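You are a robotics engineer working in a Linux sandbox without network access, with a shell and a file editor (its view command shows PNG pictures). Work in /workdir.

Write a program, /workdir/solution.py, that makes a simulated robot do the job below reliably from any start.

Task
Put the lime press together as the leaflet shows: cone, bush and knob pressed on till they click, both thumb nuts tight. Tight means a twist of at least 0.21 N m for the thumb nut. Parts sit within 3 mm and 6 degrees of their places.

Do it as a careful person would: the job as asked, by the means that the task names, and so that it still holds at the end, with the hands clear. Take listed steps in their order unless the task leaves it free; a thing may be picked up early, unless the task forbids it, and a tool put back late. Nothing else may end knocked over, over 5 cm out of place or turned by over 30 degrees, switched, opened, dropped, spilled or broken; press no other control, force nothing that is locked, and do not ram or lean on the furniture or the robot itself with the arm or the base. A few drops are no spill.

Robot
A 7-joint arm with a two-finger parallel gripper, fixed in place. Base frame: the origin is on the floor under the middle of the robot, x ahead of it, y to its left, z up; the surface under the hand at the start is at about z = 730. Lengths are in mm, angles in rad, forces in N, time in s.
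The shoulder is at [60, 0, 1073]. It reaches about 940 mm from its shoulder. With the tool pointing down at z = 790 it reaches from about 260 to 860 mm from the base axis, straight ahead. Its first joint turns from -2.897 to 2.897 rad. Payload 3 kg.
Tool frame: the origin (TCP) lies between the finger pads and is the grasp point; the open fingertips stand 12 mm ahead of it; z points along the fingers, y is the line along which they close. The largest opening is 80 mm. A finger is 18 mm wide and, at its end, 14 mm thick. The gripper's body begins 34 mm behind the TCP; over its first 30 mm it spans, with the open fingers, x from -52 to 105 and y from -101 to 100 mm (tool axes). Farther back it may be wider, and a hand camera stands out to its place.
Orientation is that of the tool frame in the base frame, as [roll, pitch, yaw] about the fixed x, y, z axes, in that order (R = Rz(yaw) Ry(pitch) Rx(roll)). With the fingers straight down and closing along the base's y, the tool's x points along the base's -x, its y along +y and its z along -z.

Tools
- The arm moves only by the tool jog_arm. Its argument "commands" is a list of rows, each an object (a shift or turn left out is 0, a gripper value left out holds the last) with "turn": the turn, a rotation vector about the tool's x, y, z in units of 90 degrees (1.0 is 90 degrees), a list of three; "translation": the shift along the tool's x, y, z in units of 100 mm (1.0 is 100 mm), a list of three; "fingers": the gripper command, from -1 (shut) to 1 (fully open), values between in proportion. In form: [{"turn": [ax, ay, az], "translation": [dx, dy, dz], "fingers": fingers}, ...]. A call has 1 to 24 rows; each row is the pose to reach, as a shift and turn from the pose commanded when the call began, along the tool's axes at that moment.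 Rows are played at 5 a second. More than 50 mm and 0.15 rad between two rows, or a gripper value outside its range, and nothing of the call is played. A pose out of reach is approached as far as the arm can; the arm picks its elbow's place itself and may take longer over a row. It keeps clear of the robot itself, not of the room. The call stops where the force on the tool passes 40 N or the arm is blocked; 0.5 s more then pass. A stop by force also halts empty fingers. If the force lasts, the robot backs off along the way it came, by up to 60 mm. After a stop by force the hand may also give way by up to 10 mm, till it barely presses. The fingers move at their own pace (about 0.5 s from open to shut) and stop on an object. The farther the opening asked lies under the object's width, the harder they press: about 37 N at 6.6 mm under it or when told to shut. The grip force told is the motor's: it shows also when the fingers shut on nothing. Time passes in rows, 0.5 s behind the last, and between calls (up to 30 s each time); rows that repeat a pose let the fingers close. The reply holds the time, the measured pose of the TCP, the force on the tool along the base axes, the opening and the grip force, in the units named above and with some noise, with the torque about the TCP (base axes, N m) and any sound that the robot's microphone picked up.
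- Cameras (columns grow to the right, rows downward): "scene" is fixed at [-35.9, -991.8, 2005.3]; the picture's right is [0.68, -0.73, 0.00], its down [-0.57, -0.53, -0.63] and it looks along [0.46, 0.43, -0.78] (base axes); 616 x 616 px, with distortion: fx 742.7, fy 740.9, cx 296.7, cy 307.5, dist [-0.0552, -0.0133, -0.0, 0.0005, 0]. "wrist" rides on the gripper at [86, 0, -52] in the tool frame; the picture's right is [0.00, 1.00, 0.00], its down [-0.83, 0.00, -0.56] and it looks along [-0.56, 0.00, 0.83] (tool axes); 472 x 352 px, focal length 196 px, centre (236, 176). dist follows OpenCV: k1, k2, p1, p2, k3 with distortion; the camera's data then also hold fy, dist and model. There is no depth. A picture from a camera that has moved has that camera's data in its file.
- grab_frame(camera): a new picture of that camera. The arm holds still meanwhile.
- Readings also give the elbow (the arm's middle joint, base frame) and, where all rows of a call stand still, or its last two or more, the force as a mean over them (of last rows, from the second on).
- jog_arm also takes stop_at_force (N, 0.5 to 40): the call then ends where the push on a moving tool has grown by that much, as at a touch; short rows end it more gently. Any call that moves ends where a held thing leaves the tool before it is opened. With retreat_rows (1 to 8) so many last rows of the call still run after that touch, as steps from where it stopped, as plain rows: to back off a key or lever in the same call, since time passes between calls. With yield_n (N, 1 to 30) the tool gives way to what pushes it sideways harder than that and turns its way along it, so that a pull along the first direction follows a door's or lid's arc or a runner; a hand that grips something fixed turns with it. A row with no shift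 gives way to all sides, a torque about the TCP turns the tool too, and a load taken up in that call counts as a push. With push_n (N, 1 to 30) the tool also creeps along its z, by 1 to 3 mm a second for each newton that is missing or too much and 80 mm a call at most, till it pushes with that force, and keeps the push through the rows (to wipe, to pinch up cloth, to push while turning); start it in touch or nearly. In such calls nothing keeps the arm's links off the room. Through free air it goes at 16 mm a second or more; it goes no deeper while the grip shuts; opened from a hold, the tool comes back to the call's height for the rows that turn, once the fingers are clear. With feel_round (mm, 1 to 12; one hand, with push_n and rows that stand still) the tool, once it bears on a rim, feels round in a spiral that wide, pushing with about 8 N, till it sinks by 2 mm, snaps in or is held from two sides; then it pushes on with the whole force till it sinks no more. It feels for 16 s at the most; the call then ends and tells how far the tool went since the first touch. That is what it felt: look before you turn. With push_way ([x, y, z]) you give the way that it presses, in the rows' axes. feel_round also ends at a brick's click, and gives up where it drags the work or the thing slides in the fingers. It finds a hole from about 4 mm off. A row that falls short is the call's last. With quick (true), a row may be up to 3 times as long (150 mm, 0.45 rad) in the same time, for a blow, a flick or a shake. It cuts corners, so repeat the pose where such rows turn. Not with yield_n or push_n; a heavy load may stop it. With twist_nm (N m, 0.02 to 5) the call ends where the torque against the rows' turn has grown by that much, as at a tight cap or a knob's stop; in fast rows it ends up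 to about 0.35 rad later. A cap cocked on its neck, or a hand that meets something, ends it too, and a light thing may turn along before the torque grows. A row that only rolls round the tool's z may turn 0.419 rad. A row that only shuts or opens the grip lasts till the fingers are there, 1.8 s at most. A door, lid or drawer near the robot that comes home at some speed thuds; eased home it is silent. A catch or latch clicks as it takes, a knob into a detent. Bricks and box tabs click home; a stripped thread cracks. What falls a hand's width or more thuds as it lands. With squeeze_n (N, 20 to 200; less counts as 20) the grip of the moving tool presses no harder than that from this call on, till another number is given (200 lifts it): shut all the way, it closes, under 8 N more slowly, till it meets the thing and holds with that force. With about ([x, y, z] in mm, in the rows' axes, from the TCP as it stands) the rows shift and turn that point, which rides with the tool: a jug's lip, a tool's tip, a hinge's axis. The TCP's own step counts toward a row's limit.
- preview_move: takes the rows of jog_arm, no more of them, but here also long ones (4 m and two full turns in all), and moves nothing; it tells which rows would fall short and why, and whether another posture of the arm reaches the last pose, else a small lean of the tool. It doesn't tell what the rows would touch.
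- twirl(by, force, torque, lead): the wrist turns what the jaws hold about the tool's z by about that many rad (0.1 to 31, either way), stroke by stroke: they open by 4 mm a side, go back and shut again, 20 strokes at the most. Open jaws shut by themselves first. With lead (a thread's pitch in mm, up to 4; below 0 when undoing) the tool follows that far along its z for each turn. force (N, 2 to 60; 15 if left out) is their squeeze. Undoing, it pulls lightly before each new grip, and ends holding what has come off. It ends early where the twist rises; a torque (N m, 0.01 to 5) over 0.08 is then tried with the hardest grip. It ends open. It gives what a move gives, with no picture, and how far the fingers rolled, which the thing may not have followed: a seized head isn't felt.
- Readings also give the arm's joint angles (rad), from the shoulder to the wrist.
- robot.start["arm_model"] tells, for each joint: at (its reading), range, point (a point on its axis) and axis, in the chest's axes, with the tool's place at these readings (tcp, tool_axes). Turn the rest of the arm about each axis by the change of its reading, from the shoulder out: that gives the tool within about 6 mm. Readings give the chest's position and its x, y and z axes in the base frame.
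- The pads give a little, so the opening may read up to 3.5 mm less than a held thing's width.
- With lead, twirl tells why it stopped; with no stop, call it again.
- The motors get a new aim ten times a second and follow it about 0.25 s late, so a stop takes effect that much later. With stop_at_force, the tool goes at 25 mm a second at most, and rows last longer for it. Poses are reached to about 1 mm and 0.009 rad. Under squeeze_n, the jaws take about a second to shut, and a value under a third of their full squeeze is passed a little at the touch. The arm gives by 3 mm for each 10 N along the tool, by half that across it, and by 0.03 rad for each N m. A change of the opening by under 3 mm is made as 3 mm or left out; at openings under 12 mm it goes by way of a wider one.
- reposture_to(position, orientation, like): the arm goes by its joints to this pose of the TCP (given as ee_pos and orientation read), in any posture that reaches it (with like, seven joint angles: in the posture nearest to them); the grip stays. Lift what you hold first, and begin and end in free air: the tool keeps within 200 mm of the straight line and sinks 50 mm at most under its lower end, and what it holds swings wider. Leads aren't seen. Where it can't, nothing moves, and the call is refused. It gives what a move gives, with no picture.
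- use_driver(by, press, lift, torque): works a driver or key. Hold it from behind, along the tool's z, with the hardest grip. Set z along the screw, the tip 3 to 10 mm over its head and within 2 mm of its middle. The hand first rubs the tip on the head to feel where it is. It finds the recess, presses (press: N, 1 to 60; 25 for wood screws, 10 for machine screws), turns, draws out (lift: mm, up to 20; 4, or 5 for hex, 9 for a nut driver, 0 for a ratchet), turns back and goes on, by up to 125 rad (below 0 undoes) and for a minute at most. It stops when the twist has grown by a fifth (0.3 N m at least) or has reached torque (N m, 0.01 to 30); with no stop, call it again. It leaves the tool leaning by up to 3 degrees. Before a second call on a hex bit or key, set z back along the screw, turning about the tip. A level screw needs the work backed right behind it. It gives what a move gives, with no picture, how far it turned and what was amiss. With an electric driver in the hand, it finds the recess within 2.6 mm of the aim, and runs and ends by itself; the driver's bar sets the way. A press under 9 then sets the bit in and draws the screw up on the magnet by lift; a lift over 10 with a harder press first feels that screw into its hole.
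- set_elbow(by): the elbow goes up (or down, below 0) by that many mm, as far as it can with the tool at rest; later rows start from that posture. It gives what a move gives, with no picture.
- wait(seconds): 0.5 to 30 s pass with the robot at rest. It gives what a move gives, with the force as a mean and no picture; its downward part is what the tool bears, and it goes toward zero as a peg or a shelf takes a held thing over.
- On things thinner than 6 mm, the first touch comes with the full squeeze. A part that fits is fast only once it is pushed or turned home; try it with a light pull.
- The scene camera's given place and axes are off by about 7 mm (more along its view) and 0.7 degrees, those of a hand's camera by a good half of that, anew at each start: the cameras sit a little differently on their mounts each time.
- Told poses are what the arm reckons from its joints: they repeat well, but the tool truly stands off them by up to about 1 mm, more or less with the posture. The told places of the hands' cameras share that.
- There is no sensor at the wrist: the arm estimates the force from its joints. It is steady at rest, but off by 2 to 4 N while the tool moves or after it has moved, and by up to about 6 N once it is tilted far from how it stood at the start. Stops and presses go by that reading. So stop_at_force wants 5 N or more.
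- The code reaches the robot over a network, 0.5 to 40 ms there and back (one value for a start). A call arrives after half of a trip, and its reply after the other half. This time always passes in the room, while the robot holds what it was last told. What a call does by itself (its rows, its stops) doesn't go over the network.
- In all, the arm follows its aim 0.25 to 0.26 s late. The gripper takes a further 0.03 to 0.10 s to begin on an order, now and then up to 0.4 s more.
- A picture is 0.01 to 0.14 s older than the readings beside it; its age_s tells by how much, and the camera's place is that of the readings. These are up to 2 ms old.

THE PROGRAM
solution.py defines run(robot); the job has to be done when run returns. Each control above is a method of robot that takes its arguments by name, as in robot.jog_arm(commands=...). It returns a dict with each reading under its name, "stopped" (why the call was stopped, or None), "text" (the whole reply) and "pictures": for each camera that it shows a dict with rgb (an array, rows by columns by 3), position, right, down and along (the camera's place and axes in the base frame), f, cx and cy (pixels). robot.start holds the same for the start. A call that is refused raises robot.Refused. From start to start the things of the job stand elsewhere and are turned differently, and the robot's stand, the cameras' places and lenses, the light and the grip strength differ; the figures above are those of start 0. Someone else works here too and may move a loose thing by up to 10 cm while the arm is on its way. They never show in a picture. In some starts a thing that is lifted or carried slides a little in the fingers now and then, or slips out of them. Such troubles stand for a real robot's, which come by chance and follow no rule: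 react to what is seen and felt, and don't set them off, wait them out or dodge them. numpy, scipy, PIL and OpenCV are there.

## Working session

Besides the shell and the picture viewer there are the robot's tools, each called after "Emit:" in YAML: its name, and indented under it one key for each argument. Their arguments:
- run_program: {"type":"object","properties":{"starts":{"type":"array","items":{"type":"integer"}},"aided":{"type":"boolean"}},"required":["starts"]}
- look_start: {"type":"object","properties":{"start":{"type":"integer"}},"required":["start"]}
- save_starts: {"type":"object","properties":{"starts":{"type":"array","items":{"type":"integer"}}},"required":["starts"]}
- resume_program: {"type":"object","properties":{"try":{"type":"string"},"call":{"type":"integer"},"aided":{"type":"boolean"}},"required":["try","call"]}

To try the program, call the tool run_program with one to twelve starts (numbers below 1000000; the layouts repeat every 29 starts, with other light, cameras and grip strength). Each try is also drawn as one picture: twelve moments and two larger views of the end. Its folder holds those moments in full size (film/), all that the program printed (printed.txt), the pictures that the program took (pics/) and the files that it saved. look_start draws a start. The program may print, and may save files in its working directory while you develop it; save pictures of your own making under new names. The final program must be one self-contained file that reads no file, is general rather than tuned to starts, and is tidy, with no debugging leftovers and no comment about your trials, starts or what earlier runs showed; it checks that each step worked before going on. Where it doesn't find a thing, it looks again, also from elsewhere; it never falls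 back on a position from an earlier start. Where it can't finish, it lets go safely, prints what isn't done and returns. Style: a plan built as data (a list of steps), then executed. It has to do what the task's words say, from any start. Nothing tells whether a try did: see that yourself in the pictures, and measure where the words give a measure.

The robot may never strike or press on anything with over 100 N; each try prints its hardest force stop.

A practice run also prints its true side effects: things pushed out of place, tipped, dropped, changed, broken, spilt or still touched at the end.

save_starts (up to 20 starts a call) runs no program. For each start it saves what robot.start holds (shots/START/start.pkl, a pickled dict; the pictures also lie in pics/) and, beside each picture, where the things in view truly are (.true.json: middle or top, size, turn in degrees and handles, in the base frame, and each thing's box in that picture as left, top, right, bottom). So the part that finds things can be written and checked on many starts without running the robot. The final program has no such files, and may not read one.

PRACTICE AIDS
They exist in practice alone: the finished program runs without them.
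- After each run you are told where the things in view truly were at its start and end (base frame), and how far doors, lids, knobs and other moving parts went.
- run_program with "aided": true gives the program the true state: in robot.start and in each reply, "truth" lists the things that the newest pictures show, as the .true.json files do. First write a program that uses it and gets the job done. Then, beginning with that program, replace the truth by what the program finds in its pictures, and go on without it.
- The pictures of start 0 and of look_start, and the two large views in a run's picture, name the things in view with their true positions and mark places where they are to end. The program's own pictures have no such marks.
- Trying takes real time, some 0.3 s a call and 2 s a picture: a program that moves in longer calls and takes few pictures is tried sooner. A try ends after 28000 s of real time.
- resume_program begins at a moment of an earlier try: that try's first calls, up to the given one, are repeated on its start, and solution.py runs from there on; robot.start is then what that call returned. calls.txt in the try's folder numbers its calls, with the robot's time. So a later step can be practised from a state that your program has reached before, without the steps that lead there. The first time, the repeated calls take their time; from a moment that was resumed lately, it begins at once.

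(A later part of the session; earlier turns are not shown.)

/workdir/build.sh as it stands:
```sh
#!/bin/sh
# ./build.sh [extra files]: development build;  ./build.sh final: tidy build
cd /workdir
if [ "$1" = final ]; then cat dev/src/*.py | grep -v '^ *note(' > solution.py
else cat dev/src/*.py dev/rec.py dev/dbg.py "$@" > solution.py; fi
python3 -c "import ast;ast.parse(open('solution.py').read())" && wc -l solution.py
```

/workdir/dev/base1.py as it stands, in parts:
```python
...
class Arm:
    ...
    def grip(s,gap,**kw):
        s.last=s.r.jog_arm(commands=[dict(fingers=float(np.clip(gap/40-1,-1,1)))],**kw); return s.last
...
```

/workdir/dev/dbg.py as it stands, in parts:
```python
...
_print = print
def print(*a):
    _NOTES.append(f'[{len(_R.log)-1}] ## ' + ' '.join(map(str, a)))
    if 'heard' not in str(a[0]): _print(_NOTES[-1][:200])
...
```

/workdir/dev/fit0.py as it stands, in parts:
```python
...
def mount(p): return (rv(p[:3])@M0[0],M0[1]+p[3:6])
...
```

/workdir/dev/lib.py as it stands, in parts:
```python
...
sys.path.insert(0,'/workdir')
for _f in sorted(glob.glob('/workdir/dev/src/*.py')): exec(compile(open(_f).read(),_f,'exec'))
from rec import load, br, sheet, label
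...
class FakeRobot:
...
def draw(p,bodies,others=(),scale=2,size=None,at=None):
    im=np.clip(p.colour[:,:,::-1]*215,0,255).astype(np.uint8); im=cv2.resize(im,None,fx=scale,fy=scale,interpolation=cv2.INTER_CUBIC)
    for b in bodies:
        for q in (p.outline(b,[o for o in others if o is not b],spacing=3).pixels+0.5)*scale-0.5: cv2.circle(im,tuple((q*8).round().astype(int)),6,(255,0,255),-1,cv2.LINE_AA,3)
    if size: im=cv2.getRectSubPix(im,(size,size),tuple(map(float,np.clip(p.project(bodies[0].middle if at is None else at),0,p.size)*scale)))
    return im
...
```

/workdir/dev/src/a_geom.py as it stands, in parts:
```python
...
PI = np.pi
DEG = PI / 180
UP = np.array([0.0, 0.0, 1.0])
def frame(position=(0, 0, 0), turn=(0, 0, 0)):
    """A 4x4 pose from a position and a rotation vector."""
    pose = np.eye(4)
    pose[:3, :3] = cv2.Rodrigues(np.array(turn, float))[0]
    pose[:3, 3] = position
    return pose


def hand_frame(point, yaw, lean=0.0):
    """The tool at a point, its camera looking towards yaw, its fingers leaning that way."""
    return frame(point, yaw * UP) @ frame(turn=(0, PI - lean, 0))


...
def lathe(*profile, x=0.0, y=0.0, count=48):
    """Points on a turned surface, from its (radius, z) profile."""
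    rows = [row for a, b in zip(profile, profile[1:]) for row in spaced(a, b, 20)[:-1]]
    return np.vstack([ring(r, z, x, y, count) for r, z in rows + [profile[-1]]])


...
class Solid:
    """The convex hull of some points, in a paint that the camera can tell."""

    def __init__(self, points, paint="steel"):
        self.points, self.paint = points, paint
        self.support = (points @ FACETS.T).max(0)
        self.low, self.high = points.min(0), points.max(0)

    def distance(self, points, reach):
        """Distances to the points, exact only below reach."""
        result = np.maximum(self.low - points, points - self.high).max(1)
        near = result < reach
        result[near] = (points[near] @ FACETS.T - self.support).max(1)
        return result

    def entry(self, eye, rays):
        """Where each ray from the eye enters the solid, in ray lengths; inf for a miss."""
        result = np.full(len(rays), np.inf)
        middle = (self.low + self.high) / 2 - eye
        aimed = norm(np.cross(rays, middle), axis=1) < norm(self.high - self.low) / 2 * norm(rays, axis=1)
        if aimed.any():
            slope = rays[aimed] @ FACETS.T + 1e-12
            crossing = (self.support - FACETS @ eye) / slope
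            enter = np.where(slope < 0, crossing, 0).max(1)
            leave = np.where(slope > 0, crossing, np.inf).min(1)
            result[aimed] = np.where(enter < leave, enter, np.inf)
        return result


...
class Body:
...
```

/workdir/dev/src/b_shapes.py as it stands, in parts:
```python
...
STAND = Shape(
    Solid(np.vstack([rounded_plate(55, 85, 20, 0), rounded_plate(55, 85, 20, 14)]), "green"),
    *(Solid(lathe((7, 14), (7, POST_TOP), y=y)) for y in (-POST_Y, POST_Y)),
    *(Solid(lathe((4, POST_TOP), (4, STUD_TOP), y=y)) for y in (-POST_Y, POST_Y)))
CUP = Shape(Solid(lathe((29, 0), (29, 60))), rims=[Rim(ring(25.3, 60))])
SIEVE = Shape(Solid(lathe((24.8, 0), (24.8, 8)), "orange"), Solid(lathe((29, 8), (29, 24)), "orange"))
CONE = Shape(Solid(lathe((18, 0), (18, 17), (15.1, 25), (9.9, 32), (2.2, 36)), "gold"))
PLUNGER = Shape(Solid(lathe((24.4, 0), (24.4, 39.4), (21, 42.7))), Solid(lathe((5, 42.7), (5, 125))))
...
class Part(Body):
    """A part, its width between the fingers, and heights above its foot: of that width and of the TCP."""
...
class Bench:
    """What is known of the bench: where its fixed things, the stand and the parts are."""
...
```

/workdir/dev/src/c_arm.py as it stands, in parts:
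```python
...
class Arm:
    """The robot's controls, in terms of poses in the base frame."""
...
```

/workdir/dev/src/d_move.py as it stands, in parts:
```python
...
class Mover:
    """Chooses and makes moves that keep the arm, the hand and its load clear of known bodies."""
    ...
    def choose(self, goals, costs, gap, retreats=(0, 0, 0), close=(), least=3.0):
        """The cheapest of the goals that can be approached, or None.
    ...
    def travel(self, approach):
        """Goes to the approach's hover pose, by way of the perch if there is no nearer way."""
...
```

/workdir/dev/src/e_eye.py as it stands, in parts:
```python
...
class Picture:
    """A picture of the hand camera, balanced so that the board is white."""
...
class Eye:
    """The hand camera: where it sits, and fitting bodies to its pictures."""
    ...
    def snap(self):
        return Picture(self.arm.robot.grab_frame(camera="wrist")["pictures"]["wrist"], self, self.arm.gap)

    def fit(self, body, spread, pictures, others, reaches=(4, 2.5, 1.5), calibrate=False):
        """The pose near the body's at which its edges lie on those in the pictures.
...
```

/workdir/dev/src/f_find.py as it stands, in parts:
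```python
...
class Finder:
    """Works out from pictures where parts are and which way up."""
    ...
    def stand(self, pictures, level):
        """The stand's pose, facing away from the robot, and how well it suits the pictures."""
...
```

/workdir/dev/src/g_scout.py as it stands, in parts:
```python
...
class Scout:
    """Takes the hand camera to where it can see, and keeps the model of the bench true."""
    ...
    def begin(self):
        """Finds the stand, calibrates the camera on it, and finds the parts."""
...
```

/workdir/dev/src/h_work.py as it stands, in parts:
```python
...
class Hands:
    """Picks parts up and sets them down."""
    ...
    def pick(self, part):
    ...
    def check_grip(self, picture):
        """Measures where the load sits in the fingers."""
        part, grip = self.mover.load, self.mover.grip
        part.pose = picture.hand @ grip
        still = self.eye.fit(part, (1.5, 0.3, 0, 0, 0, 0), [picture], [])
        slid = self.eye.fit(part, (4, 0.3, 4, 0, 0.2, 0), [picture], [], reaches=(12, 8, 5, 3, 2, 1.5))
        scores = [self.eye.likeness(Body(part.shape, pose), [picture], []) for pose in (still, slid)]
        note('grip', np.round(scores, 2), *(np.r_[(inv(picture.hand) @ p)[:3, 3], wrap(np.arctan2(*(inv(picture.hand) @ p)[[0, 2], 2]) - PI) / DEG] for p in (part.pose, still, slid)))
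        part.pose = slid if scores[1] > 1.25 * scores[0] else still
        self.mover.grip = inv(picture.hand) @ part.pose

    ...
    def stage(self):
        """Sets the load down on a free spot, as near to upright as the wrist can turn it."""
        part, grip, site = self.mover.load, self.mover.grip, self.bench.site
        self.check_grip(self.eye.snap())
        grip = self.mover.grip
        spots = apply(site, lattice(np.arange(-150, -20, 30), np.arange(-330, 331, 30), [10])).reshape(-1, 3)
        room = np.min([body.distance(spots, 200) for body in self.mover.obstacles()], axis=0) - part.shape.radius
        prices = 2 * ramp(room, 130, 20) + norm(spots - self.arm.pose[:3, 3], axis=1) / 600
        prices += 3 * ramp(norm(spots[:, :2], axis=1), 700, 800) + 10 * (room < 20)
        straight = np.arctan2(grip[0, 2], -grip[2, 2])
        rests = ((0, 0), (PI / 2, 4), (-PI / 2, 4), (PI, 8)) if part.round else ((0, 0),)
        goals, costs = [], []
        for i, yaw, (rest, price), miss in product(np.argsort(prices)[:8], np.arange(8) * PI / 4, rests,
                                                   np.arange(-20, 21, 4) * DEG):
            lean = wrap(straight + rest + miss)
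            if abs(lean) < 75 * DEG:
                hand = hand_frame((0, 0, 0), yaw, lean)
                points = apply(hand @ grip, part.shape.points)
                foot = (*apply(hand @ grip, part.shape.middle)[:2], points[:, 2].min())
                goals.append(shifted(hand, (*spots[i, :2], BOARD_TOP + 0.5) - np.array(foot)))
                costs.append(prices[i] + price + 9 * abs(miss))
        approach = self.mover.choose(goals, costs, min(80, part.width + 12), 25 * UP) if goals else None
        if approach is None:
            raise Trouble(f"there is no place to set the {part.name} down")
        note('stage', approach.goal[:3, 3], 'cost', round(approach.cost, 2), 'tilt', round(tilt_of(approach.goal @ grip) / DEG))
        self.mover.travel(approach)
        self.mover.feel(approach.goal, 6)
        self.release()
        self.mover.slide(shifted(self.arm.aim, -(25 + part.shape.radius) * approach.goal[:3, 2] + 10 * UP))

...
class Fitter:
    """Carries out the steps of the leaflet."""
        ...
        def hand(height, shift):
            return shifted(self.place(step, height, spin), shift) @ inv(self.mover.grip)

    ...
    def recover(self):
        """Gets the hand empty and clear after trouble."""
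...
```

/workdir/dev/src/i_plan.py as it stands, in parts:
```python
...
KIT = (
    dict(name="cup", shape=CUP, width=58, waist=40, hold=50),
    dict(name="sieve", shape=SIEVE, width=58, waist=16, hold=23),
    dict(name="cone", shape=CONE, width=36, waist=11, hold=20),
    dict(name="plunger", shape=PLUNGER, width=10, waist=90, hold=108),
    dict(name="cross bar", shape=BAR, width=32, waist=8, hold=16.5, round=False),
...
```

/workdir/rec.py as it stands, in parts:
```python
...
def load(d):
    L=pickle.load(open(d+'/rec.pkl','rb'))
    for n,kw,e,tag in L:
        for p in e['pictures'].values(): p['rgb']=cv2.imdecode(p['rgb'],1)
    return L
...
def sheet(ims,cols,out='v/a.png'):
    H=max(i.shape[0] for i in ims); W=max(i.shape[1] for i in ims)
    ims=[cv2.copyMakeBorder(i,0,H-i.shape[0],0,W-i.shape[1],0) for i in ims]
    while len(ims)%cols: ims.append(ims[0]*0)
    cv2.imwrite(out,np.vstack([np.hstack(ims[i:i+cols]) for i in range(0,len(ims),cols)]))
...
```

View /workdir/v/a.png

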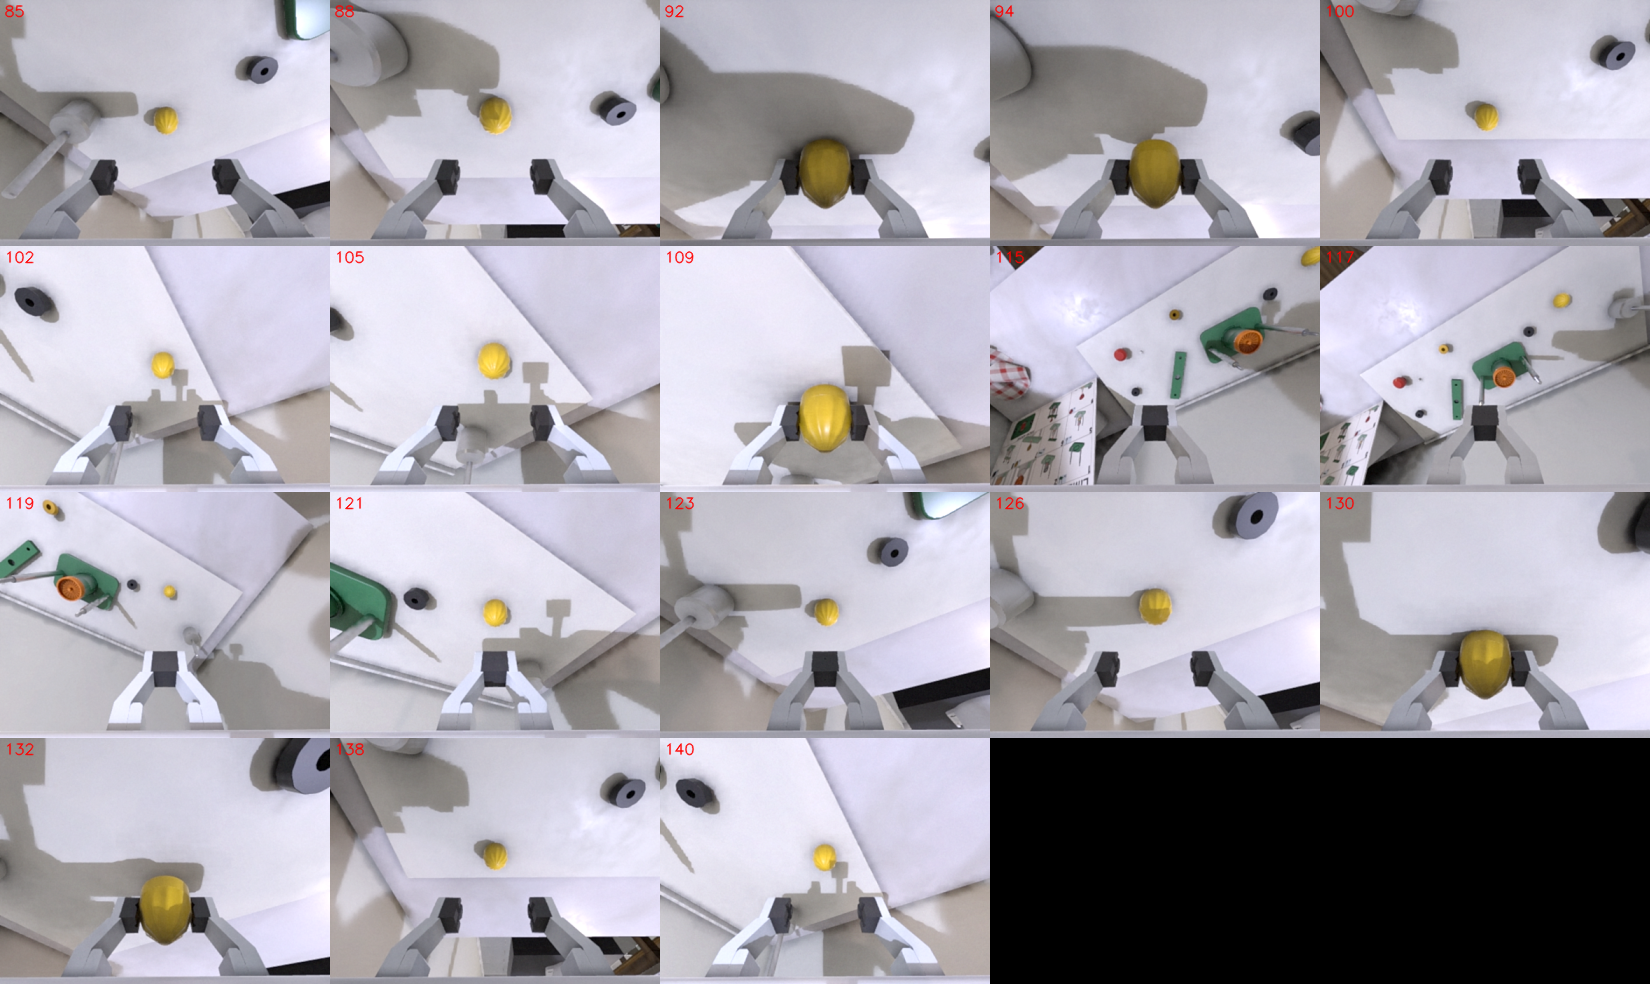

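```bash
cd /workdir && cat >> dev/lib.py <<'EOF'
def session(d):
    """replay a full run and recalibrate"""
    L=load(d); arm=Arm(FakeRobot(L[0][2])); eye=Eye(arm); gaps={}; gap=80
    for i,(n,kw,e,tag) in enumerate(L): gap=e.get('finger_gap',gap); gaps[i]=gap
    def pic(i):
        p=Picture(L[i][2]['pictures']['wrist'],eye,gaps[i]); p.truth=L[i][2].get('truth'); p.i=i; return p
    idx=[i for i,l in enumerate(L) if l[0]=='grab_frame']; P=[pic(i) for i in idx[:12]]
    bench=Bench([]); l,pose=Finder(eye,bench).stand(P[:1],742)
    site=eye.fit(Body(STAND,pose),(10,10,0,0,0,.05),P,[],reaches=(12,8,5,3,2,1.5,1.5),calibrate=True)
    return L,eye,pic,site
EOF
cat > /tmp/t10.py <<'EOF'
exec(open('/workdir/dev/lib.py').read())
L,eye,pic,site=session('runs/018_start13')
print(eye.mount[:3,3],eye.told_mount[:3,3],eye.bleed)
for i in range(108,114): print(i,L[i][0],L[i][2].get('clock'),L[i][2].get('ee_pos'),L[i][2].get('contact_force'),L[i][2].get('finger_gap'),L[i][2].get('grasp_force'),L[i][1].get('position'))
ims=[]
for i in (92,109,130,152):
    p=pic(i); ims.append(draw(p,[Body(CONE,p.hand@frame((0,0.4,20),(0,PI,0)))],scale=3,size=400))
for i in (166,168,171,173):
    p=pic(i); b=[Body(CONE,site@frame((0.3,0,80))),Body(SIEVE,site@frame((0.3,0,66)))]; ims.append(draw(p,b,b,scale=5,size=400))
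sheet(ims,4)
EOF
timeout 300 python3 -u /tmp/t10.py
```

```text
[ 80.94   0.52 -53.99] [ 86.6    0.34 -51.5 ] 0.3475305264208966
108 jog_arm 177.7 [535.9, 270.5, 762.0] [0.2, -0.4, 1.0] 34.0 37.3 None
109 grab_frame None None None None None None
110 jog_arm 178.4 [535.5, 270.5, 787.2] [-0.1, 2.6, 0.2] 34.0 36.9 None
111 jog_arm 180.4 [535.7, 270.6, 822.6] [-0.7, 1.0, 1.0] 34.0 37.2 None
112 reposture_to 181.6 [658.2, 119.9, 940.5] [17.2, -24.7, 19.1] 0.0 29.2 [681.3311942858329, -0.6320127841219971, 1031.9729604051072]
113 jog_arm 182.6 [650.8, 130.6, 977.1] [0.1, 2.9, 1.2] 0.0 28.8 None
```

View /workdir/v/a.png

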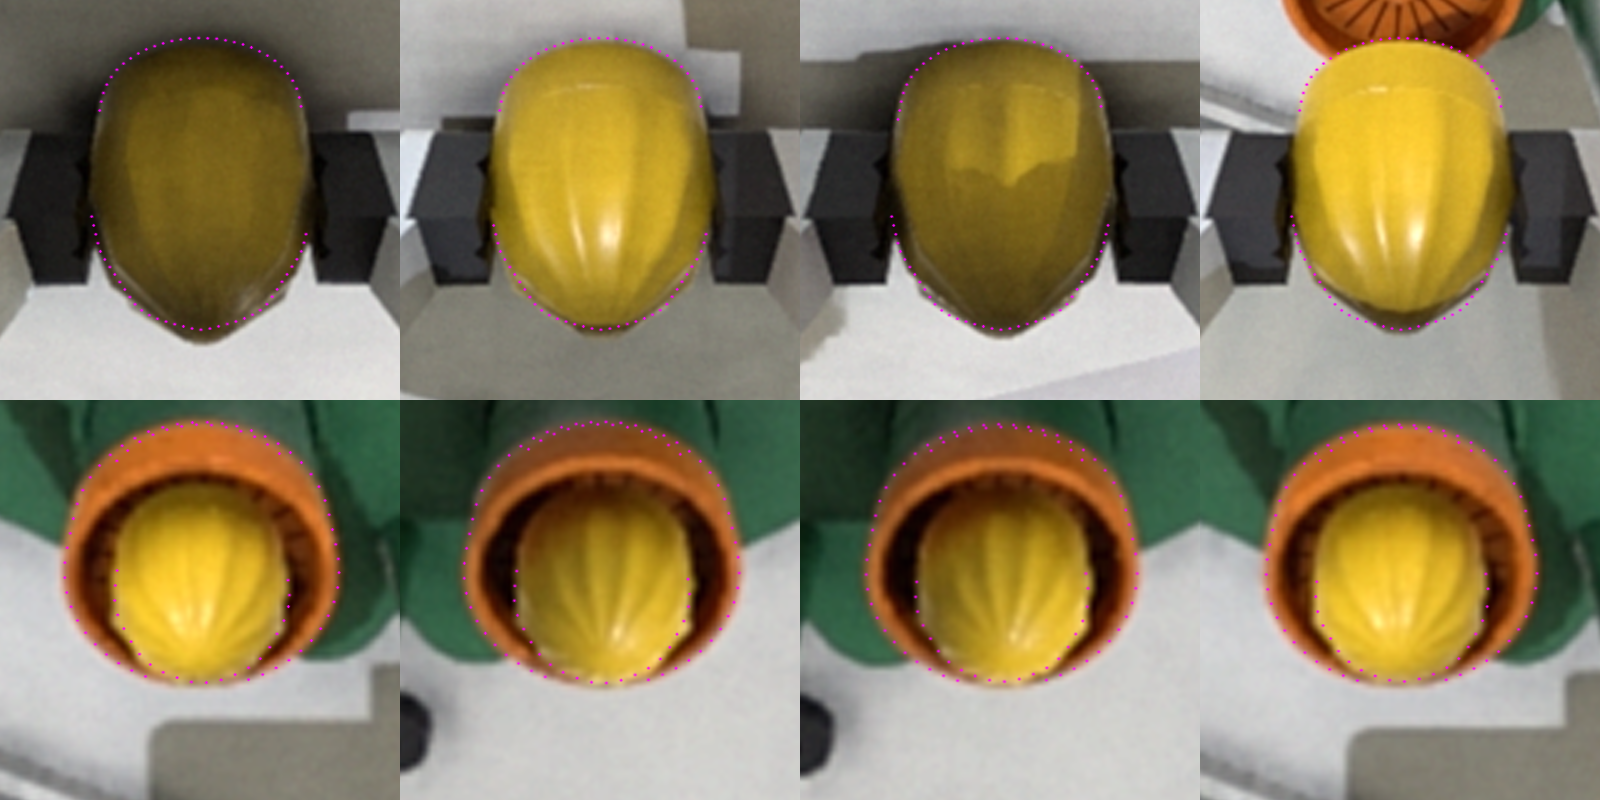

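```bash
cd /workdir && python3 - <<'EOF'
def sub(f,a,b):
    f='/workdir/dev/src/'+f; s=open(f).read(); assert a in s,(f,a); open(f,'w').write(s.replace(a,b))
sub('a_geom.py','''    """The convex hull of some points, in a paint that the camera can tell."""

    def __init__(self, points, paint="steel"):
        self.points, self.paint = points, paint
''','''    """The convex hull of some points, in a paint; one can see as deep into it as it is hollow."""

    def __init__(self, points, paint="steel", hollow=0.0):
        self.points, self.paint, self.hollow = points, paint, hollow
''')
sub('a_geom.py','np.where(enter < leave, enter, np.inf)','np.where(enter < leave, enter + self.hollow, np.inf)')
sub('b_shapes.py','Solid(lathe((29, 8), (29, 24)), "orange"))','Solid(lathe((29, 8), (29, 24)), "orange", hollow=14))')
sub('b_shapes.py','(9.9, 32), (2.2, 36))','(9.9, 32), (0.5, 37.5))')
sub('h_work.py','np.arctan2(grip[0, 2], -grip[2, 2])','np.arctan2(-grip[0, 2], -grip[2, 2])')
sub('h_work.py','scores[1] > 1.25 * scores[0]','scores[1] > 2 * scores[0]')
EOF
cat > /tmp/sub.py <<'EOF'
def sub(f,a,b):
    f='/workdir/dev/src/'+f; s=open(f).read(); assert s.count(a)>=1,(f,a); open(f,'w').write(s.replace(a,b))
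def cut(f,a,b,new):
    f='/workdir/dev/src/'+f; s=open(f).read(); i=s.index(a); j=s.index(b,i+1) if b else len(s); open(f,'w').write(s[:i]+new+s[j:])
EOF
cp /tmp/sub.py dev/sub.py; ./build.sh
```

```text
1471 solution.py
```

Emit:
run_program:
  starts: [13,4]
  aided: true

```text
start 13: the program ran to its end; ended at 338 s after 219 calls; force stops 0; side effects: none; picture: runs/019_start13/film.png
truly, at the start (base frame, mm): steel juice cup middle [698.0, 226.0, 772.0], turned 148.0 degrees; pip sieve middle [488.0, 30.0, 754.0], turned -144.0 degrees; plunger middle [682.0, 360.0, 804.0], turned 157.0 degrees; cross bar middle [723.0, -197.0, 748.0], turned -32.0 degrees; ribbed cone middle [615.0, 254.0, 760.0], turned -25.0 degrees; guide bush middle [544.0, -124.0, 752.0], turned 105.0 degrees; thumb nut middle [620.0, 119.0, 750.0], turned -54.0 degrees; thumb nut middle [704.0, -348.0, 750.0], turned -168.0 degrees; push knob middle [567.0, -315.0, 757.0], turned -115.0 degrees; press stand middle [682.0, 0.0, 829.0], turned -90.0 degrees; white board middle [662.0, 0.0, 742.0], turned -90.0 degrees
truly, at the end (base frame, mm): steel juice cup middle [683.0, 0.0, 786.0], turned 147.0 degrees; pip sieve middle [682.0, 0.0, 820.0], turned -101.0 degrees; plunger middle [681.0, 0.0, 884.0], turned 126.0 degrees; cross bar middle [792.0, -136.0, 755.0], turned -119.0 degrees; guide bush middle [544.0, -124.0, 752.0], turned 105.0 degrees; thumb nut middle [620.0, 119.0, 750.0], turned -54.0 degrees; thumb nut middle [704.0, -348.0, 750.0], turned -168.0 degrees; push knob middle [567.0, -315.0, 757.0], turned -115.0 degrees
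[151] ##   [151] STOPPED jog_arm: stopped in row 1: the held thing left the tool; the commanded pose is now the measured one F=[-0.2, 0.7, 1.3] p=[722.8, -196.3, 784.5]
[151] ## Trouble: the cross bar slipped out of the fingers
[175] ## Trouble: the stand isn't where it was
[195] ##   [195] STOPPED reposture_to: the held thing left the tool; the commanded pose is now the measured one F=[-0.3, 0.0, 1.1] p=[683.9, 18.9, 1104.3]
[195] ## Trouble: the cross bar slipped out of the fingers
[207] ## Trouble: the cross bar can't be reached
[212] ## Trouble: the cross bar can't be reached
[217] ## Trouble: the cross bar can't be reached
[219] ## Not done: cross bar, bush, thumb nut, thumb nut, knob

start 4: the program ran to its end; ended at 464 s after 304 calls; force stops 0; side effects: none; picture: runs/019_start4/film.png
truly, at the start (base frame, mm): steel juice cup middle [509.0, 570.0, 772.0], turned -79.0 degrees; plunger middle [388.0, 752.0, 804.0], turned 135.0 degrees; cross bar middle [755.0, 314.0, 748.0], turned 158.0 degrees; ribbed cone middle [411.0, 344.0, 760.0], turned -55.0 degrees; guide bush middle [713.0, 120.0, 752.0], turned 8.0 degrees; thumb nut middle [703.0, 239.0, 750.0], turned 45.0 degrees; thumb nut middle [847.0, 224.0, 750.0], turned 133.0 degrees; push knob middle [583.0, 213.0, 757.0], turned -99.0 degrees
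truly, at the end (base frame, mm): steel juice cup middle [588.0, 448.0, 786.0], turned -64.0 degrees; pip sieve middle [588.0, 448.0, 820.0], turned -76.0 degrees; plunger middle [587.0, 447.0, 884.0], turned 121.0 degrees; cross bar middle [291.0, 531.0, 748.0], turned 180.0 degrees; guide bush middle [713.0, 121.0, 752.0], turned 8.0 degrees; thumb nut middle [703.0, 239.0, 750.0], turned 45.0 degrees; thumb nut middle [847.0, 224.0, 750.0], turned 133.0 degrees; push knob middle [583.0, 213.0, 757.0], turned -99.0 degrees
[176] ##   [176] STOPPED jog_arm: stopped in row 1: the held thing left the tool; the commanded pose is now the measured one F=[0.1, -0.3, -0.2] p=[754.8, 314.3, 784.7]
[176] ## Trouble: the cross bar slipped out of the fingers
[200] ## Trouble: the stand isn't where it was
[224] ## Trouble: the stand isn't where it was
[248] ## Trouble: the stand isn't where it was
[272] ## Trouble: the stand isn't where it was
[296] ## Trouble: the stand isn't where it was
[304] ## Not done: cross bar, bush, thumb nut, thumb nut, knob
```

```bash
cd /workdir && sed -n '28,85p' runs/019_start13/notes.txt | cut -c1-190; grep -A22 'confirm plunger' runs/019_start4/notes.txt | cut -c1-190;  python3 rec.py runs/019_start13 0.7 5 135:200
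```

```text
[69] track 0.75 [-0.   -0.05] 0.04
[71] grip [0.44 0.71] [-1.21  0.7  23.42  0.  ] [-1.27  0.51 23.42  0.  ] [ 0.26  0.53 22.27 -0.02]
[71] track 0.78 [0.36 0.01] -0.12
[73] insert [0.49 0.08] short by 0.5 [1.1, -0.2, 2.2]
[80] track 0.55 [-0.22 -0.24] 0.22
[80] confirm sieve 0.85 [0.38 0.41 0.05] 0.6 [681.9   0.5 820. ] t1 (true [683.0, 0.0, 820.0] t0)
[84] inspect cone 0.84 [614.7 254.1 760.8] t0 (true [615.0, 254.0, 760.0] t0)
[87] hover 0.82 [-0.01  0.09  0.  ] cost 0.08 lean 0
[90] gap 34.7
[91] grip [0.67 0.71] [ 0.26  0.   19.96  0.11] [ 0.14  0.42 19.96  0.11] [ 0.33  0.42 18.92 -3.1 ]
[95] line up 45 cost 0.45
[96] grip [0.66 0.72] [ 0.14  0.42 19.96  0.11] [ 0.33  0.62 19.96  0.11] [ 1.15  0.5  19.42  1.46]
[96] track 0.76 [0.29 0.05] -0.1
[98] grip [0.63 0.74] [ 0.33  0.62 19.96  0.11] [ 0.38  0.6  19.96  0.11] [ 1.56  0.45 19.5   3.23]
[98] track 0.77 [-0.16  0.1 ] -0.06
[100] insert [0.25 0.37] short by 0.2 [0.8, 0.7, 2.0]
[106] push 14 870.9 [-0.6, 1.5, 14.1]             
[107] ##   [107] heard snap in jog_arm
[107] push 20 869.9 [-3.8, 0.4, 20.6]              snap
[112] track 0.69 [ 0.08 -0.17] 0.16
[112] confirm cone 0.68 [0.33 0.28 1.46] 4.2 [682.    0.3 842.2] t4 (true [683.0, 0.0, 840.0] t0)
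[116] inspect plunger 0.87 [681.5 360.1 804.5] t0 (true [682.0, 360.0, 804.0] t0)
[119] hover 0.78 [0.12 0.31 0.  ] cost 0.03 lean 0
[123] gap 9.5
[124] grip [0.7  0.76] [  0.64  -0.   108.13   0.11] [ -0.28   0.35 108.13   0.11] [  0.15   0.34 107.3    0.22]
[127] line up -75 cost 0.02
[128] grip [0.76 0.8 ] [ -0.28   0.35 108.13   0.11] [ -0.02   0.29 108.13   0.11] [  0.39   0.3  107.3    0.44]
[128] track 0.55 [-0.7  -0.12] -0.31
[131] insert [1.24 1.01] short by 0.1 [0.5, 1.3, 1.6]
[137] track 0.65 [0.23 0.4 ] 0.28
[137] confirm plunger 0.75 [-1.03  0.73  0.62] 0.2 [680.2   1.  885.1] t0 (true [681.0, 0.0, 884.0] t0)
[141] inspect cross bar 0.65 [ 722.1 -196.7  749. ] t0 (true [723.0, -197.0, 748.0] t0)
[145] hover 0.85 [ 0.52 -0.1   0.  ] cost 0.38 lean 0
[149] gap 31.6
[150] grip [0.64 0.64] [-0.25  0.   17.04  0.11] [-0.42  0.4  17.04  0.11] [-0.43  0.4  16.99  0.07]
[151] ##   [151] STOPPED jog_arm: stopped in row 1: the held thing left the tool; the commanded pose is now the measured one F=[-0.2, 0.7, 1.3] p=[722.8, -196.3, 784.5]
[151] ## Trouble: the cross bar slipped out of the fingers
[158] find cross bar 0.68 False
[162] inspect cross bar 0.76 [ 722.8 -196.   749.1] t0 (true [724.0, -196.0, 748.0] t0)
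[165] hover 0.85 [0.45 0.11 0.  ] cost 0.37 lean 0
[169] gap 31.6
[170] grip [0.58 0.64] [-0.23  0.   16.22 -0.23] [ 0.02  0.53 16.22 -0.23] [ 0.03  0.51 16.56 -0.37]
[174] line up 90 cost 0.49
[175] grip [0.33 0.61] [ 0.02  0.53 16.22 -0.23] [-0.29  1.47 16.22 -0.23] [-0.06  0.42 20.14 -0.37]
[175] track 0.0 [0. 0.] 0.0
[175] ## Trouble: the stand isn't where it was
[176] grip [0.33 0.61] [-0.29  1.47 16.22 -0.23] [-0.29  1.48 16.22 -0.23] [-0.05  0.42 20.15 -0.37]
[176] stage [532.5  300.98 758.72] cost 1.41 tilt 0
[185] inspect cross bar 0.75 [532.8 301.5 748.4] t0 (true [533.0, 301.0, 748.0] t0)
[188] hover 0.85 [-0.36 -0.03  0.  ] cost 0.09 lean 0
[192] gap 32.0
[193] grip [0.52 0.57] [-0.01  0.   15.95  0.  ] [-0.85  0.45 15.95  0.  ] [-0.81  0.49 15.52 -0.11]
[195] ##   [195] STOPPED reposture_to: the held thing left the tool; the commanded pose is now the measured one F=[-0.3, 0.0, 1.1] p=[683.9, 18.9, 1104.3]
[195] ##   [195] heard thud in reposture_to
[195] ## Trouble: the cross bar slipped out of the fingers
[202] find cross bar 0.64 False
[207] inspect cross bar 0.63 [ 790.8 -136.1  755.3] t7 (true [792.0, -136.0, 755.0] t7)
[207] ## Trouble: the cross bar can't be reached
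[163] confirm plunger 0.73 [-1.36 -0.03  0.19] 0.1 [585.9 447.3 884.7] t0 (true [587.0, 447.0, 884.0] t0)
[167] inspect cross bar 0.78 [754.4 314.4 748.9] t0 (true [755.0, 314.0, 748.0] t0)
[170] hover 0.82 [0.19 0.1  0.  ] cost 0.22 lean 0
[174] gap 31.6
[175] grip [0.62 0.63] [ 0.05 -0.   16.79 -0.11] [ 0.96  0.03 16.79 -0.11] [ 0.92  0.03 16.62 -0.34]
[176] ##   [176] STOPPED jog_arm: stopped in row 1: the held thing left the tool; the commanded pose is now the measured one F=[0.1, -0.3, -0.2] p=[754.8, 314.3, 784.7]
[176] ## Trouble: the cross bar slipped out of the fingers
[183] find cross bar 0.74 False
[187] inspect cross bar 0.55 [755.4 315.  748.5] t0 (true [756.0, 315.0, 748.0] t0)
[190] hover 0.77 [-0.05 -0.19  0.  ] cost 0.24 lean 0
[194] gap 31.6
[195] grip [0.51 0.58] [ 0.14 -0.   16.27 -0.  ] [-0.07  0.19 16.27 -0.  ] [-0.09  0.22 15.81 -0.17]
[199] line up -90 cost 0.44
[200] grip [0.63 0.7 ] [-0.07  0.19 16.27 -0.  ] [-0.03  0.35 16.27 -0.  ] [-0.09  0.37 15.76 -0.26]
[200] track 0.0 [0. 0.] -0.0
[200] ## Trouble: the stand isn't where it was
[201] grip [0.63 0.7 ] [-0.03  0.35 16.27 -0.  ] [-0.04  0.35 16.27 -0.  ] [-0.09  0.37 15.76 -0.26]
[201] stage [290.4  531.29 758.77] cost 0.83 tilt 0
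[211] inspect cross bar 0.82 [290.5 531.2 749. ] t0 (true [291.0, 531.0, 748.0] t0)
[214] hover 0.87 [ 0.15 -0.05  0.  ] cost 0.1 lean 0
[218] gap 32.0
[219] grip [0.61 0.63] [ 0.35  0.   16.78 -0.11] [ 1.19  0.09 16.78 -0.11] [ 1.16  0.12 16.87 -0.28]
[223] line up 90 cost 0.39
```

View /workdir/v/a.png

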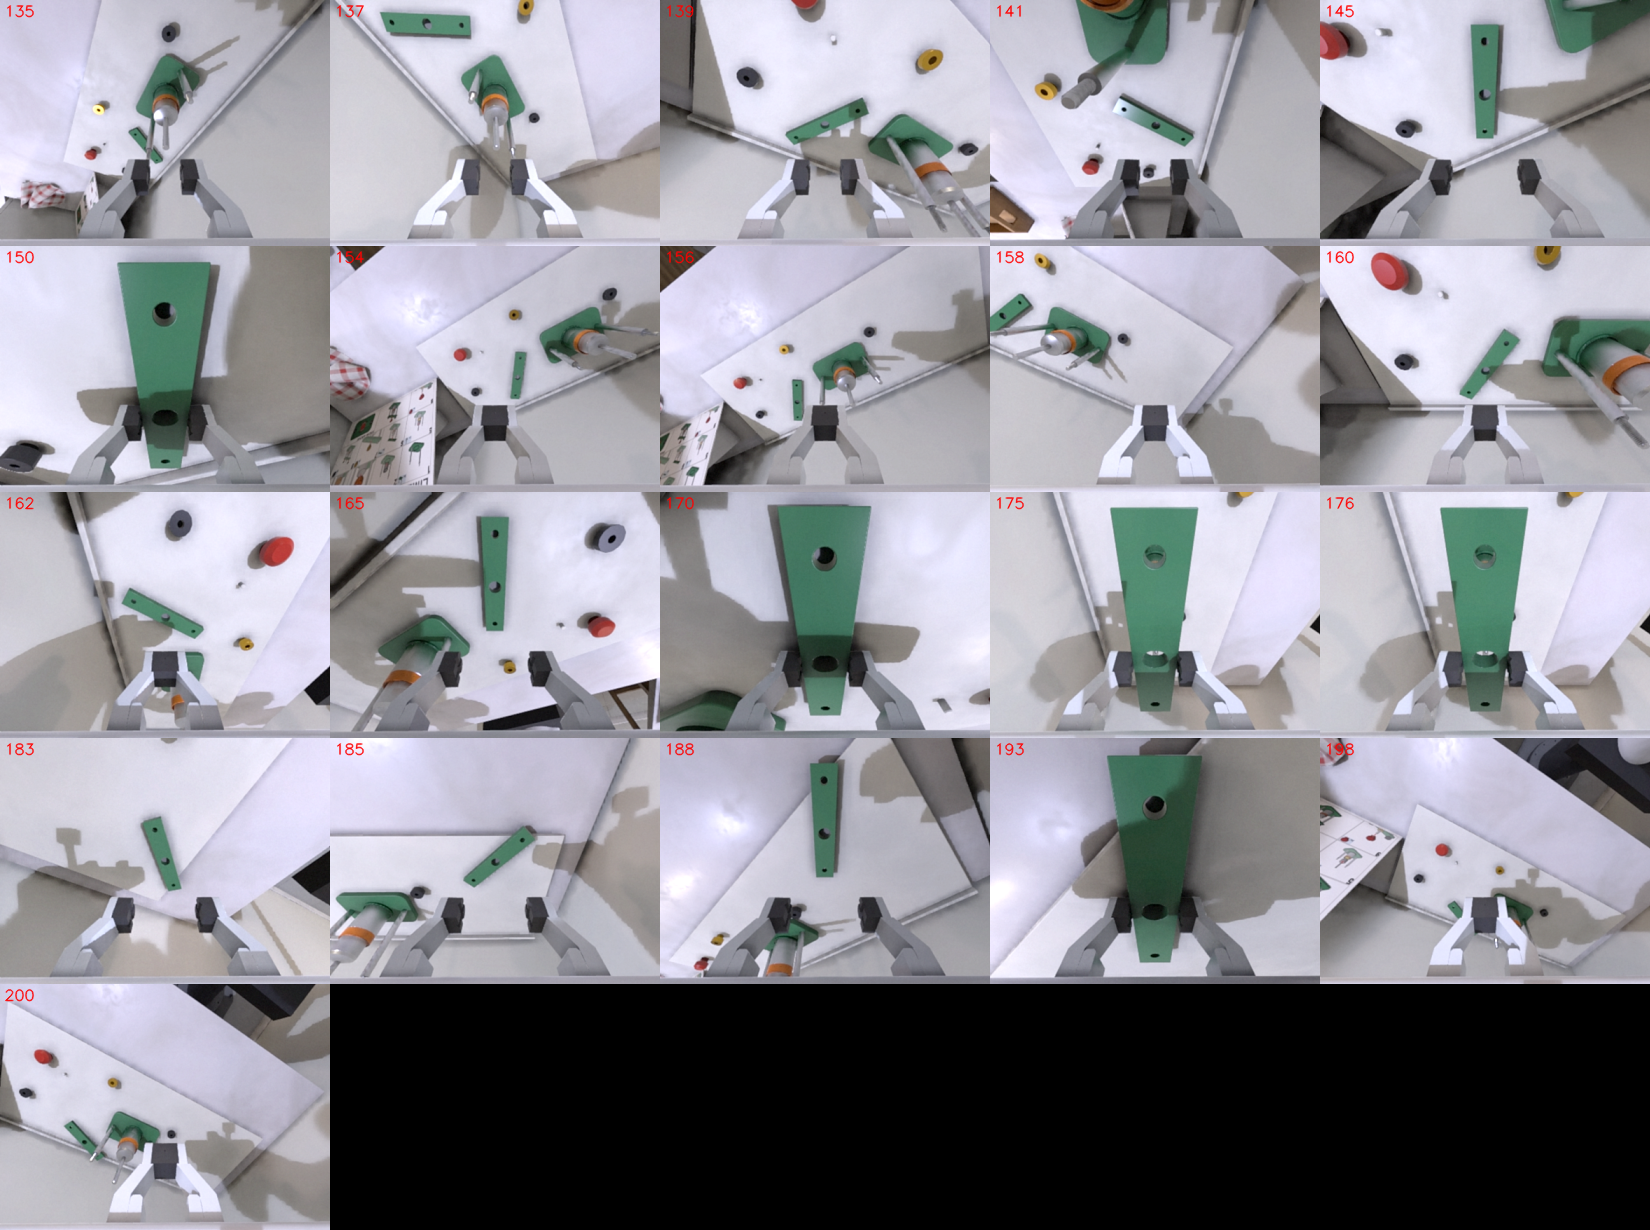

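```bash
cd /workdir && cat > dev/x1.py <<'EOF'

def _run(robot):
    mover = Mover(Arm(robot), Bench([Part(pose=None, **entry) for entry in KIT]))
    scout = Scout(mover); hands = Hands(scout); fitter = Fitter(hands); scout.begin(); arm = mover.arm
    P = {p.name: p for p in mover.bench.parts}
    for name, holds in (('cross bar', (13.2, 17, 13.2, 17, 13.2, 17)), ('cone', (15, 20, 15, 20, 15, 20))):
        part = P[name]; res = []
        for hold in holds:
            part.hold = hold; stage = 'pick'
            try:
                hands.pick(part); g = mover.grip.copy(); stage = 'carry'
                if hands.skew < 0.1:
                    p = arm.aim.copy(); p[2, 3] = 830
                    for d in (40, 0):
                        mover.travel(mover.choose([frame(turn=d / 200 * UP) @ p @ frame(turn=(0, 0, d * DEG))], 0, arm.gap))
                pic = scout.eye.snap(); part.pose = pic.hand @ g
                s = inv(pic.hand) @ scout.eye.fit(part, (4, 0.3, 4, 0, 0.2, 0), [pic], [], reaches=(12, 8, 5, 3, 2, 1.5))
                res.append(f'{hold}:{(s-g)[2,3]:.1f}'); stage = 'stage'; hands.stage()
            except Trouble as t:
                res.append(f'{hold}:{stage} {str(t)[-30:]}')
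                try: fitter.recover()
                except Trouble: pass
        print(name, res)
EOF
./build.sh dev/x1.py
```

```text
1494 solution.py
```

Emit:
run_program:
  starts: [13,4,6,8]

```text
start 13: the program crashed; ended at 81 s after 38 calls; force stops 0; side effects: press bridge is still touched; picture: runs/020_start13/film.png
truly, at the start (base frame, mm): steel juice cup middle [698.0, 226.0, 772.0], turned 148.0 degrees; pip sieve middle [488.0, 30.0, 754.0], turned -144.0 degrees; plunger middle [682.0, 360.0, 804.0], turned 157.0 degrees; cross bar middle [723.0, -197.0, 748.0], turned -32.0 degrees; ribbed cone middle [615.0, 254.0, 760.0], turned -25.0 degrees; guide bush middle [544.0, -124.0, 752.0], turned 105.0 degrees; thumb nut middle [620.0, 119.0, 750.0], turned -54.0 degrees; thumb nut middle [704.0, -348.0, 750.0], turned -168.0 degrees; push knob middle [567.0, -315.0, 757.0], turned -115.0 degrees; press stand middle [682.0, 0.0, 829.0], turned -90.0 degrees; white board middle [662.0, 0.0, 742.0], turned -90.0 degrees
truly, at the end (base frame, mm): steel juice cup middle [698.0, 226.0, 772.0], turned 148.0 degrees; pip sieve middle [488.0, 30.0, 754.0], turned -144.0 degrees; plunger middle [682.0, 360.0, 804.0], turned 157.0 degrees; cross bar middle [723.0, -196.0, 773.0], turned -32.0 degrees; ribbed cone middle [615.0, 254.0, 760.0], turned -25.0 degrees; guide bush middle [544.0, -124.0, 752.0], turned 105.0 degrees; thumb nut middle [620.0, 119.0, 750.0], turned -54.0 degrees; thumb nut middle [704.0, -348.0, 750.0], turned -168.0 degrees; push knob middle [567.0, -315.0, 757.0], turned -115.0 degrees; press stand middle [682.0, 0.0, 829.0], turned -90.0 degrees; white board middle [662.0, 0.0, 742.0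], turned -90.0 degrees
Traceback (most recent call last):
  File "solution.py", line 1468, in run
    try: _run(_R)
         ~~~~^^^^
  File "solution.py", line 1486, in _run
    mover.travel(mover.choose([frame(turn=d / 200 * UP) @ p @ frame(turn=(0, 0, d * DEG))], 0, arm.gap))
    ~~~~~~~~~~~~^^^^^^^^^^^^^^^^^^^^^^^^^^^^^^^^^^^^^^^^^^^^^^^^^^^^^^^^^^^^^^^^^^^^^^^^^^^^^^^^^^^^^^^^
  File "solution.py", line 514, in travel
    route = self.route(approach.posture)
                       ^^^^^^^^^^^^^^^^
AttributeError: 'NoneType' object has no attribute 'posture'

start 4: the program crashed; ended at 83 s after 38 calls; force stops 0; side effects: press bridge is still touched; picture: runs/020_start4/film.png
truly, at the start (base frame, mm): steel juice cup middle [509.0, 570.0, 772.0], turned -79.0 degrees; plunger middle [388.0, 752.0, 804.0], turned 135.0 degrees; cross bar middle [755.0, 314.0, 748.0], turned 158.0 degrees; ribbed cone middle [411.0, 344.0, 760.0], turned -55.0 degrees; guide bush middle [713.0, 120.0, 752.0], turned 8.0 degrees; thumb nut middle [703.0, 239.0, 750.0], turned 45.0 degrees; thumb nut middle [847.0, 224.0, 750.0], turned 133.0 degrees; push knob middle [583.0, 213.0, 757.0], turned -99.0 degrees
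truly, at the end (base frame, mm): plunger middle [388.0, 752.0, 804.0], turned 135.0 degrees; cross bar middle [755.0, 314.0, 773.0], turned 158.0 degrees; ribbed cone middle [411.0, 344.0, 760.0], turned -55.0 degrees; guide bush middle [713.0, 120.0, 752.0], turned 8.0 degrees; thumb nut middle [703.0, 239.0, 750.0], turned 45.0 degrees; thumb nut middle [847.0, 224.0, 750.0], turned 133.0 degrees; push knob middle [583.0, 213.0, 757.0], turned -99.0 degrees; press stand middle [588.0, 447.0, 829.0], turned -45.0 degrees; white board middle [574.0, 433.0, 742.0], turned -45.0 degrees; press leaflet middle [1058.0, -5.0, 863.0], turned -45.0 degrees
Traceback (most recent call last):
  File "solution.py", line 1468, in run
    try: _run(_R)
         ~~~~^^^^
  File "solution.py", line 1486, in _run
    mover.travel(mover.choose([frame(turn=d / 200 * UP) @ p @ frame(turn=(0, 0, d * DEG))], 0, arm.gap))
    ~~~~~~~~~~~~^^^^^^^^^^^^^^^^^^^^^^^^^^^^^^^^^^^^^^^^^^^^^^^^^^^^^^^^^^^^^^^^^^^^^^^^^^^^^^^^^^^^^^^^
  File "solution.py", line 514, in travel
    route = self.route(approach.posture)
                       ^^^^^^^^^^^^^^^^
AttributeError: 'NoneType' object has no attribute 'posture'

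start 6: the program crashed; ended at 84 s after 38 calls; force stops 0; side effects: press bridge is still touched; picture: runs/020_start6/film.png
truly, at the start (base frame, mm): steel juice cup middle [802.0, -98.0, 772.0], turned 66.0 degrees; pip sieve middle [523.0, 193.0, 754.0], turned 116.0 degrees; plunger middle [754.0, 177.0, 804.0], turned 135.0 degrees; cross bar middle [706.0, -379.0, 748.0], turned -93.0 degrees; ribbed cone middle [523.0, -38.0, 760.0], turned -112.0 degrees; guide bush middle [597.0, -239.0, 752.0], turned 98.0 degrees; thumb nut middle [527.0, -320.0, 750.0], turned 17.0 degrees; thumb nut middle [690.0, -257.0, 750.0], turned 147.0 degrees; push knob middle [502.0, -210.0, 757.0], turned -155.0 degrees
truly, at the end (base frame, mm): pip sieve middle [523.0, 193.0, 754.0], turned 116.0 degrees; plunger middle [754.0, 177.0, 804.0], turned 135.0 degrees; cross bar middle [706.0, -379.0, 772.0], turned -93.0 degrees; ribbed cone middle [523.0, -38.0, 760.0], turned -112.0 degrees; guide bush middle [597.0, -239.0, 752.0], turned 98.0 degrees; thumb nut middle [527.0, -320.0, 750.0], turned 17.0 degrees; thumb nut middle [690.0, -257.0, 750.0], turned 147.0 degrees; push knob middle [502.0, -210.0, 757.0], turned -155.0 degrees; press leaflet middle [723.0, -704.0, 863.0], turned -91.0 degrees; press stand middle [682.0, -50.0, 829.0], turned -90.0 degrees; white board middle [662.0, -50.0, 742.0], turned -90.0 degrees
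Traceback (most recent call last):
  File "solution.py", line 1468, in run
    try: _run(_R)
         ~~~~^^^^
  File "solution.py", line 1486, in _run
    mover.travel(mover.choose([frame(turn=d / 200 * UP) @ p @ frame(turn=(0, 0, d * DEG))], 0, arm.gap))
    ~~~~~~~~~~~~^^^^^^^^^^^^^^^^^^^^^^^^^^^^^^^^^^^^^^^^^^^^^^^^^^^^^^^^^^^^^^^^^^^^^^^^^^^^^^^^^^^^^^^^
  File "solution.py", line 514, in travel
    route = self.route(approach.posture)
                       ^^^^^^^^^^^^^^^^
AttributeError: 'NoneType' object has no attribute 'posture'

start 8: the program crashed; ended at 121 s after 68 calls; force stops 0; side effects: press cone is still touched; picture: runs/020_start8/film.png
truly, at the start (base frame, mm): steel juice cup middle [657.0, 520.0, 772.0], turned 40.0 degrees; pip sieve middle [366.0, 556.0, 754.0], turned -176.0 degrees; cross bar middle [849.0, 243.0, 748.0], turned 126.0 degrees; ribbed cone middle [253.0, 567.0, 760.0], turned 123.0 degrees; guide bush middle [502.0, 397.0, 752.0], turned 99.0 degrees; thumb nut middle [742.0, 225.0, 750.0], turned -116.0 degrees; thumb nut middle [694.0, 383.0, 750.0], turned -23.0 degrees; push knob middle [526.0, 305.0, 757.0], turned 7.0 degrees
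truly, at the end (base frame, mm): steel juice cup middle [657.0, 520.0, 772.0], turned 40.0 degrees; pip sieve middle [366.0, 556.0, 754.0], turned -176.0 degrees; plunger middle [347.0, 694.0, 804.0], turned 32.0 degrees; cross bar middle [849.0, 243.0, 748.0], turned 126.0 degrees; ribbed cone middle [253.0, 567.0, 786.0], turned 123.0 degrees; guide bush middle [502.0, 397.0, 752.0], turned 99.0 degrees; thumb nut middle [742.0, 225.0, 750.0], turned -116.0 degrees; thumb nut middle [694.0, 383.0, 750.0], turned -23.0 degrees; push knob middle [526.0, 305.0, 757.0], turned 7.0 degrees; white board middle [574.0, 433.0, 742.0], turned -45.0 degrees; press stand middle [588.0, 447.0, 829.0], turned -45.0 degrees
[55] ## cross bar ["13.2:pick the cross bar can't be reached", "17:pick the cross bar can't be reached", "13.2:pick the cross bar can't be reached", "17:pick the cross bar can't be reached", "13.2:pic
Traceback (most recent call last):
  File "solution.py", line 1468, in run
    try: _run(_R)
         ~~~~^^^^
  File "solution.py", line 1486, in _run
    mover.travel(mover.choose([frame(turn=d / 200 * UP) @ p @ frame(turn=(0, 0, d * DEG))], 0, arm.gap))
    ~~~~~~~~~~~~^^^^^^^^^^^^^^^^^^^^^^^^^^^^^^^^^^^^^^^^^^^^^^^^^^^^^^^^^^^^^^^^^^^^^^^^^^^^^^^^^^^^^^^^
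  File "solution.py", line 514, in travel
    route = self.route(approach.posture)
                       ^^^^^^^^^^^^^^^^
AttributeError: 'NoneType' object has no attribute 'posture'
```

```bash
cd /workdir && python3 - <<'EOF'
f='dev/x1.py'; s=open(f).read()
a=s.index("                    p = arm.aim.copy()"); b=s.index("                pic = scout")
s=s[:a]+'''                    for y in (-150, 100):
                        mover.travel(mover.choose([mover.bench.site @ hand_frame((-190, y, 150), a * 0.5) for a in range(12)], 0, arm.gap))
'''+s[b:]
s=s.replace("print(name, res)","_print(name, res)")
open(f,'w').write(s)
EOF
./build.sh dev/x1.py
```

```text
1493 solution.py
```

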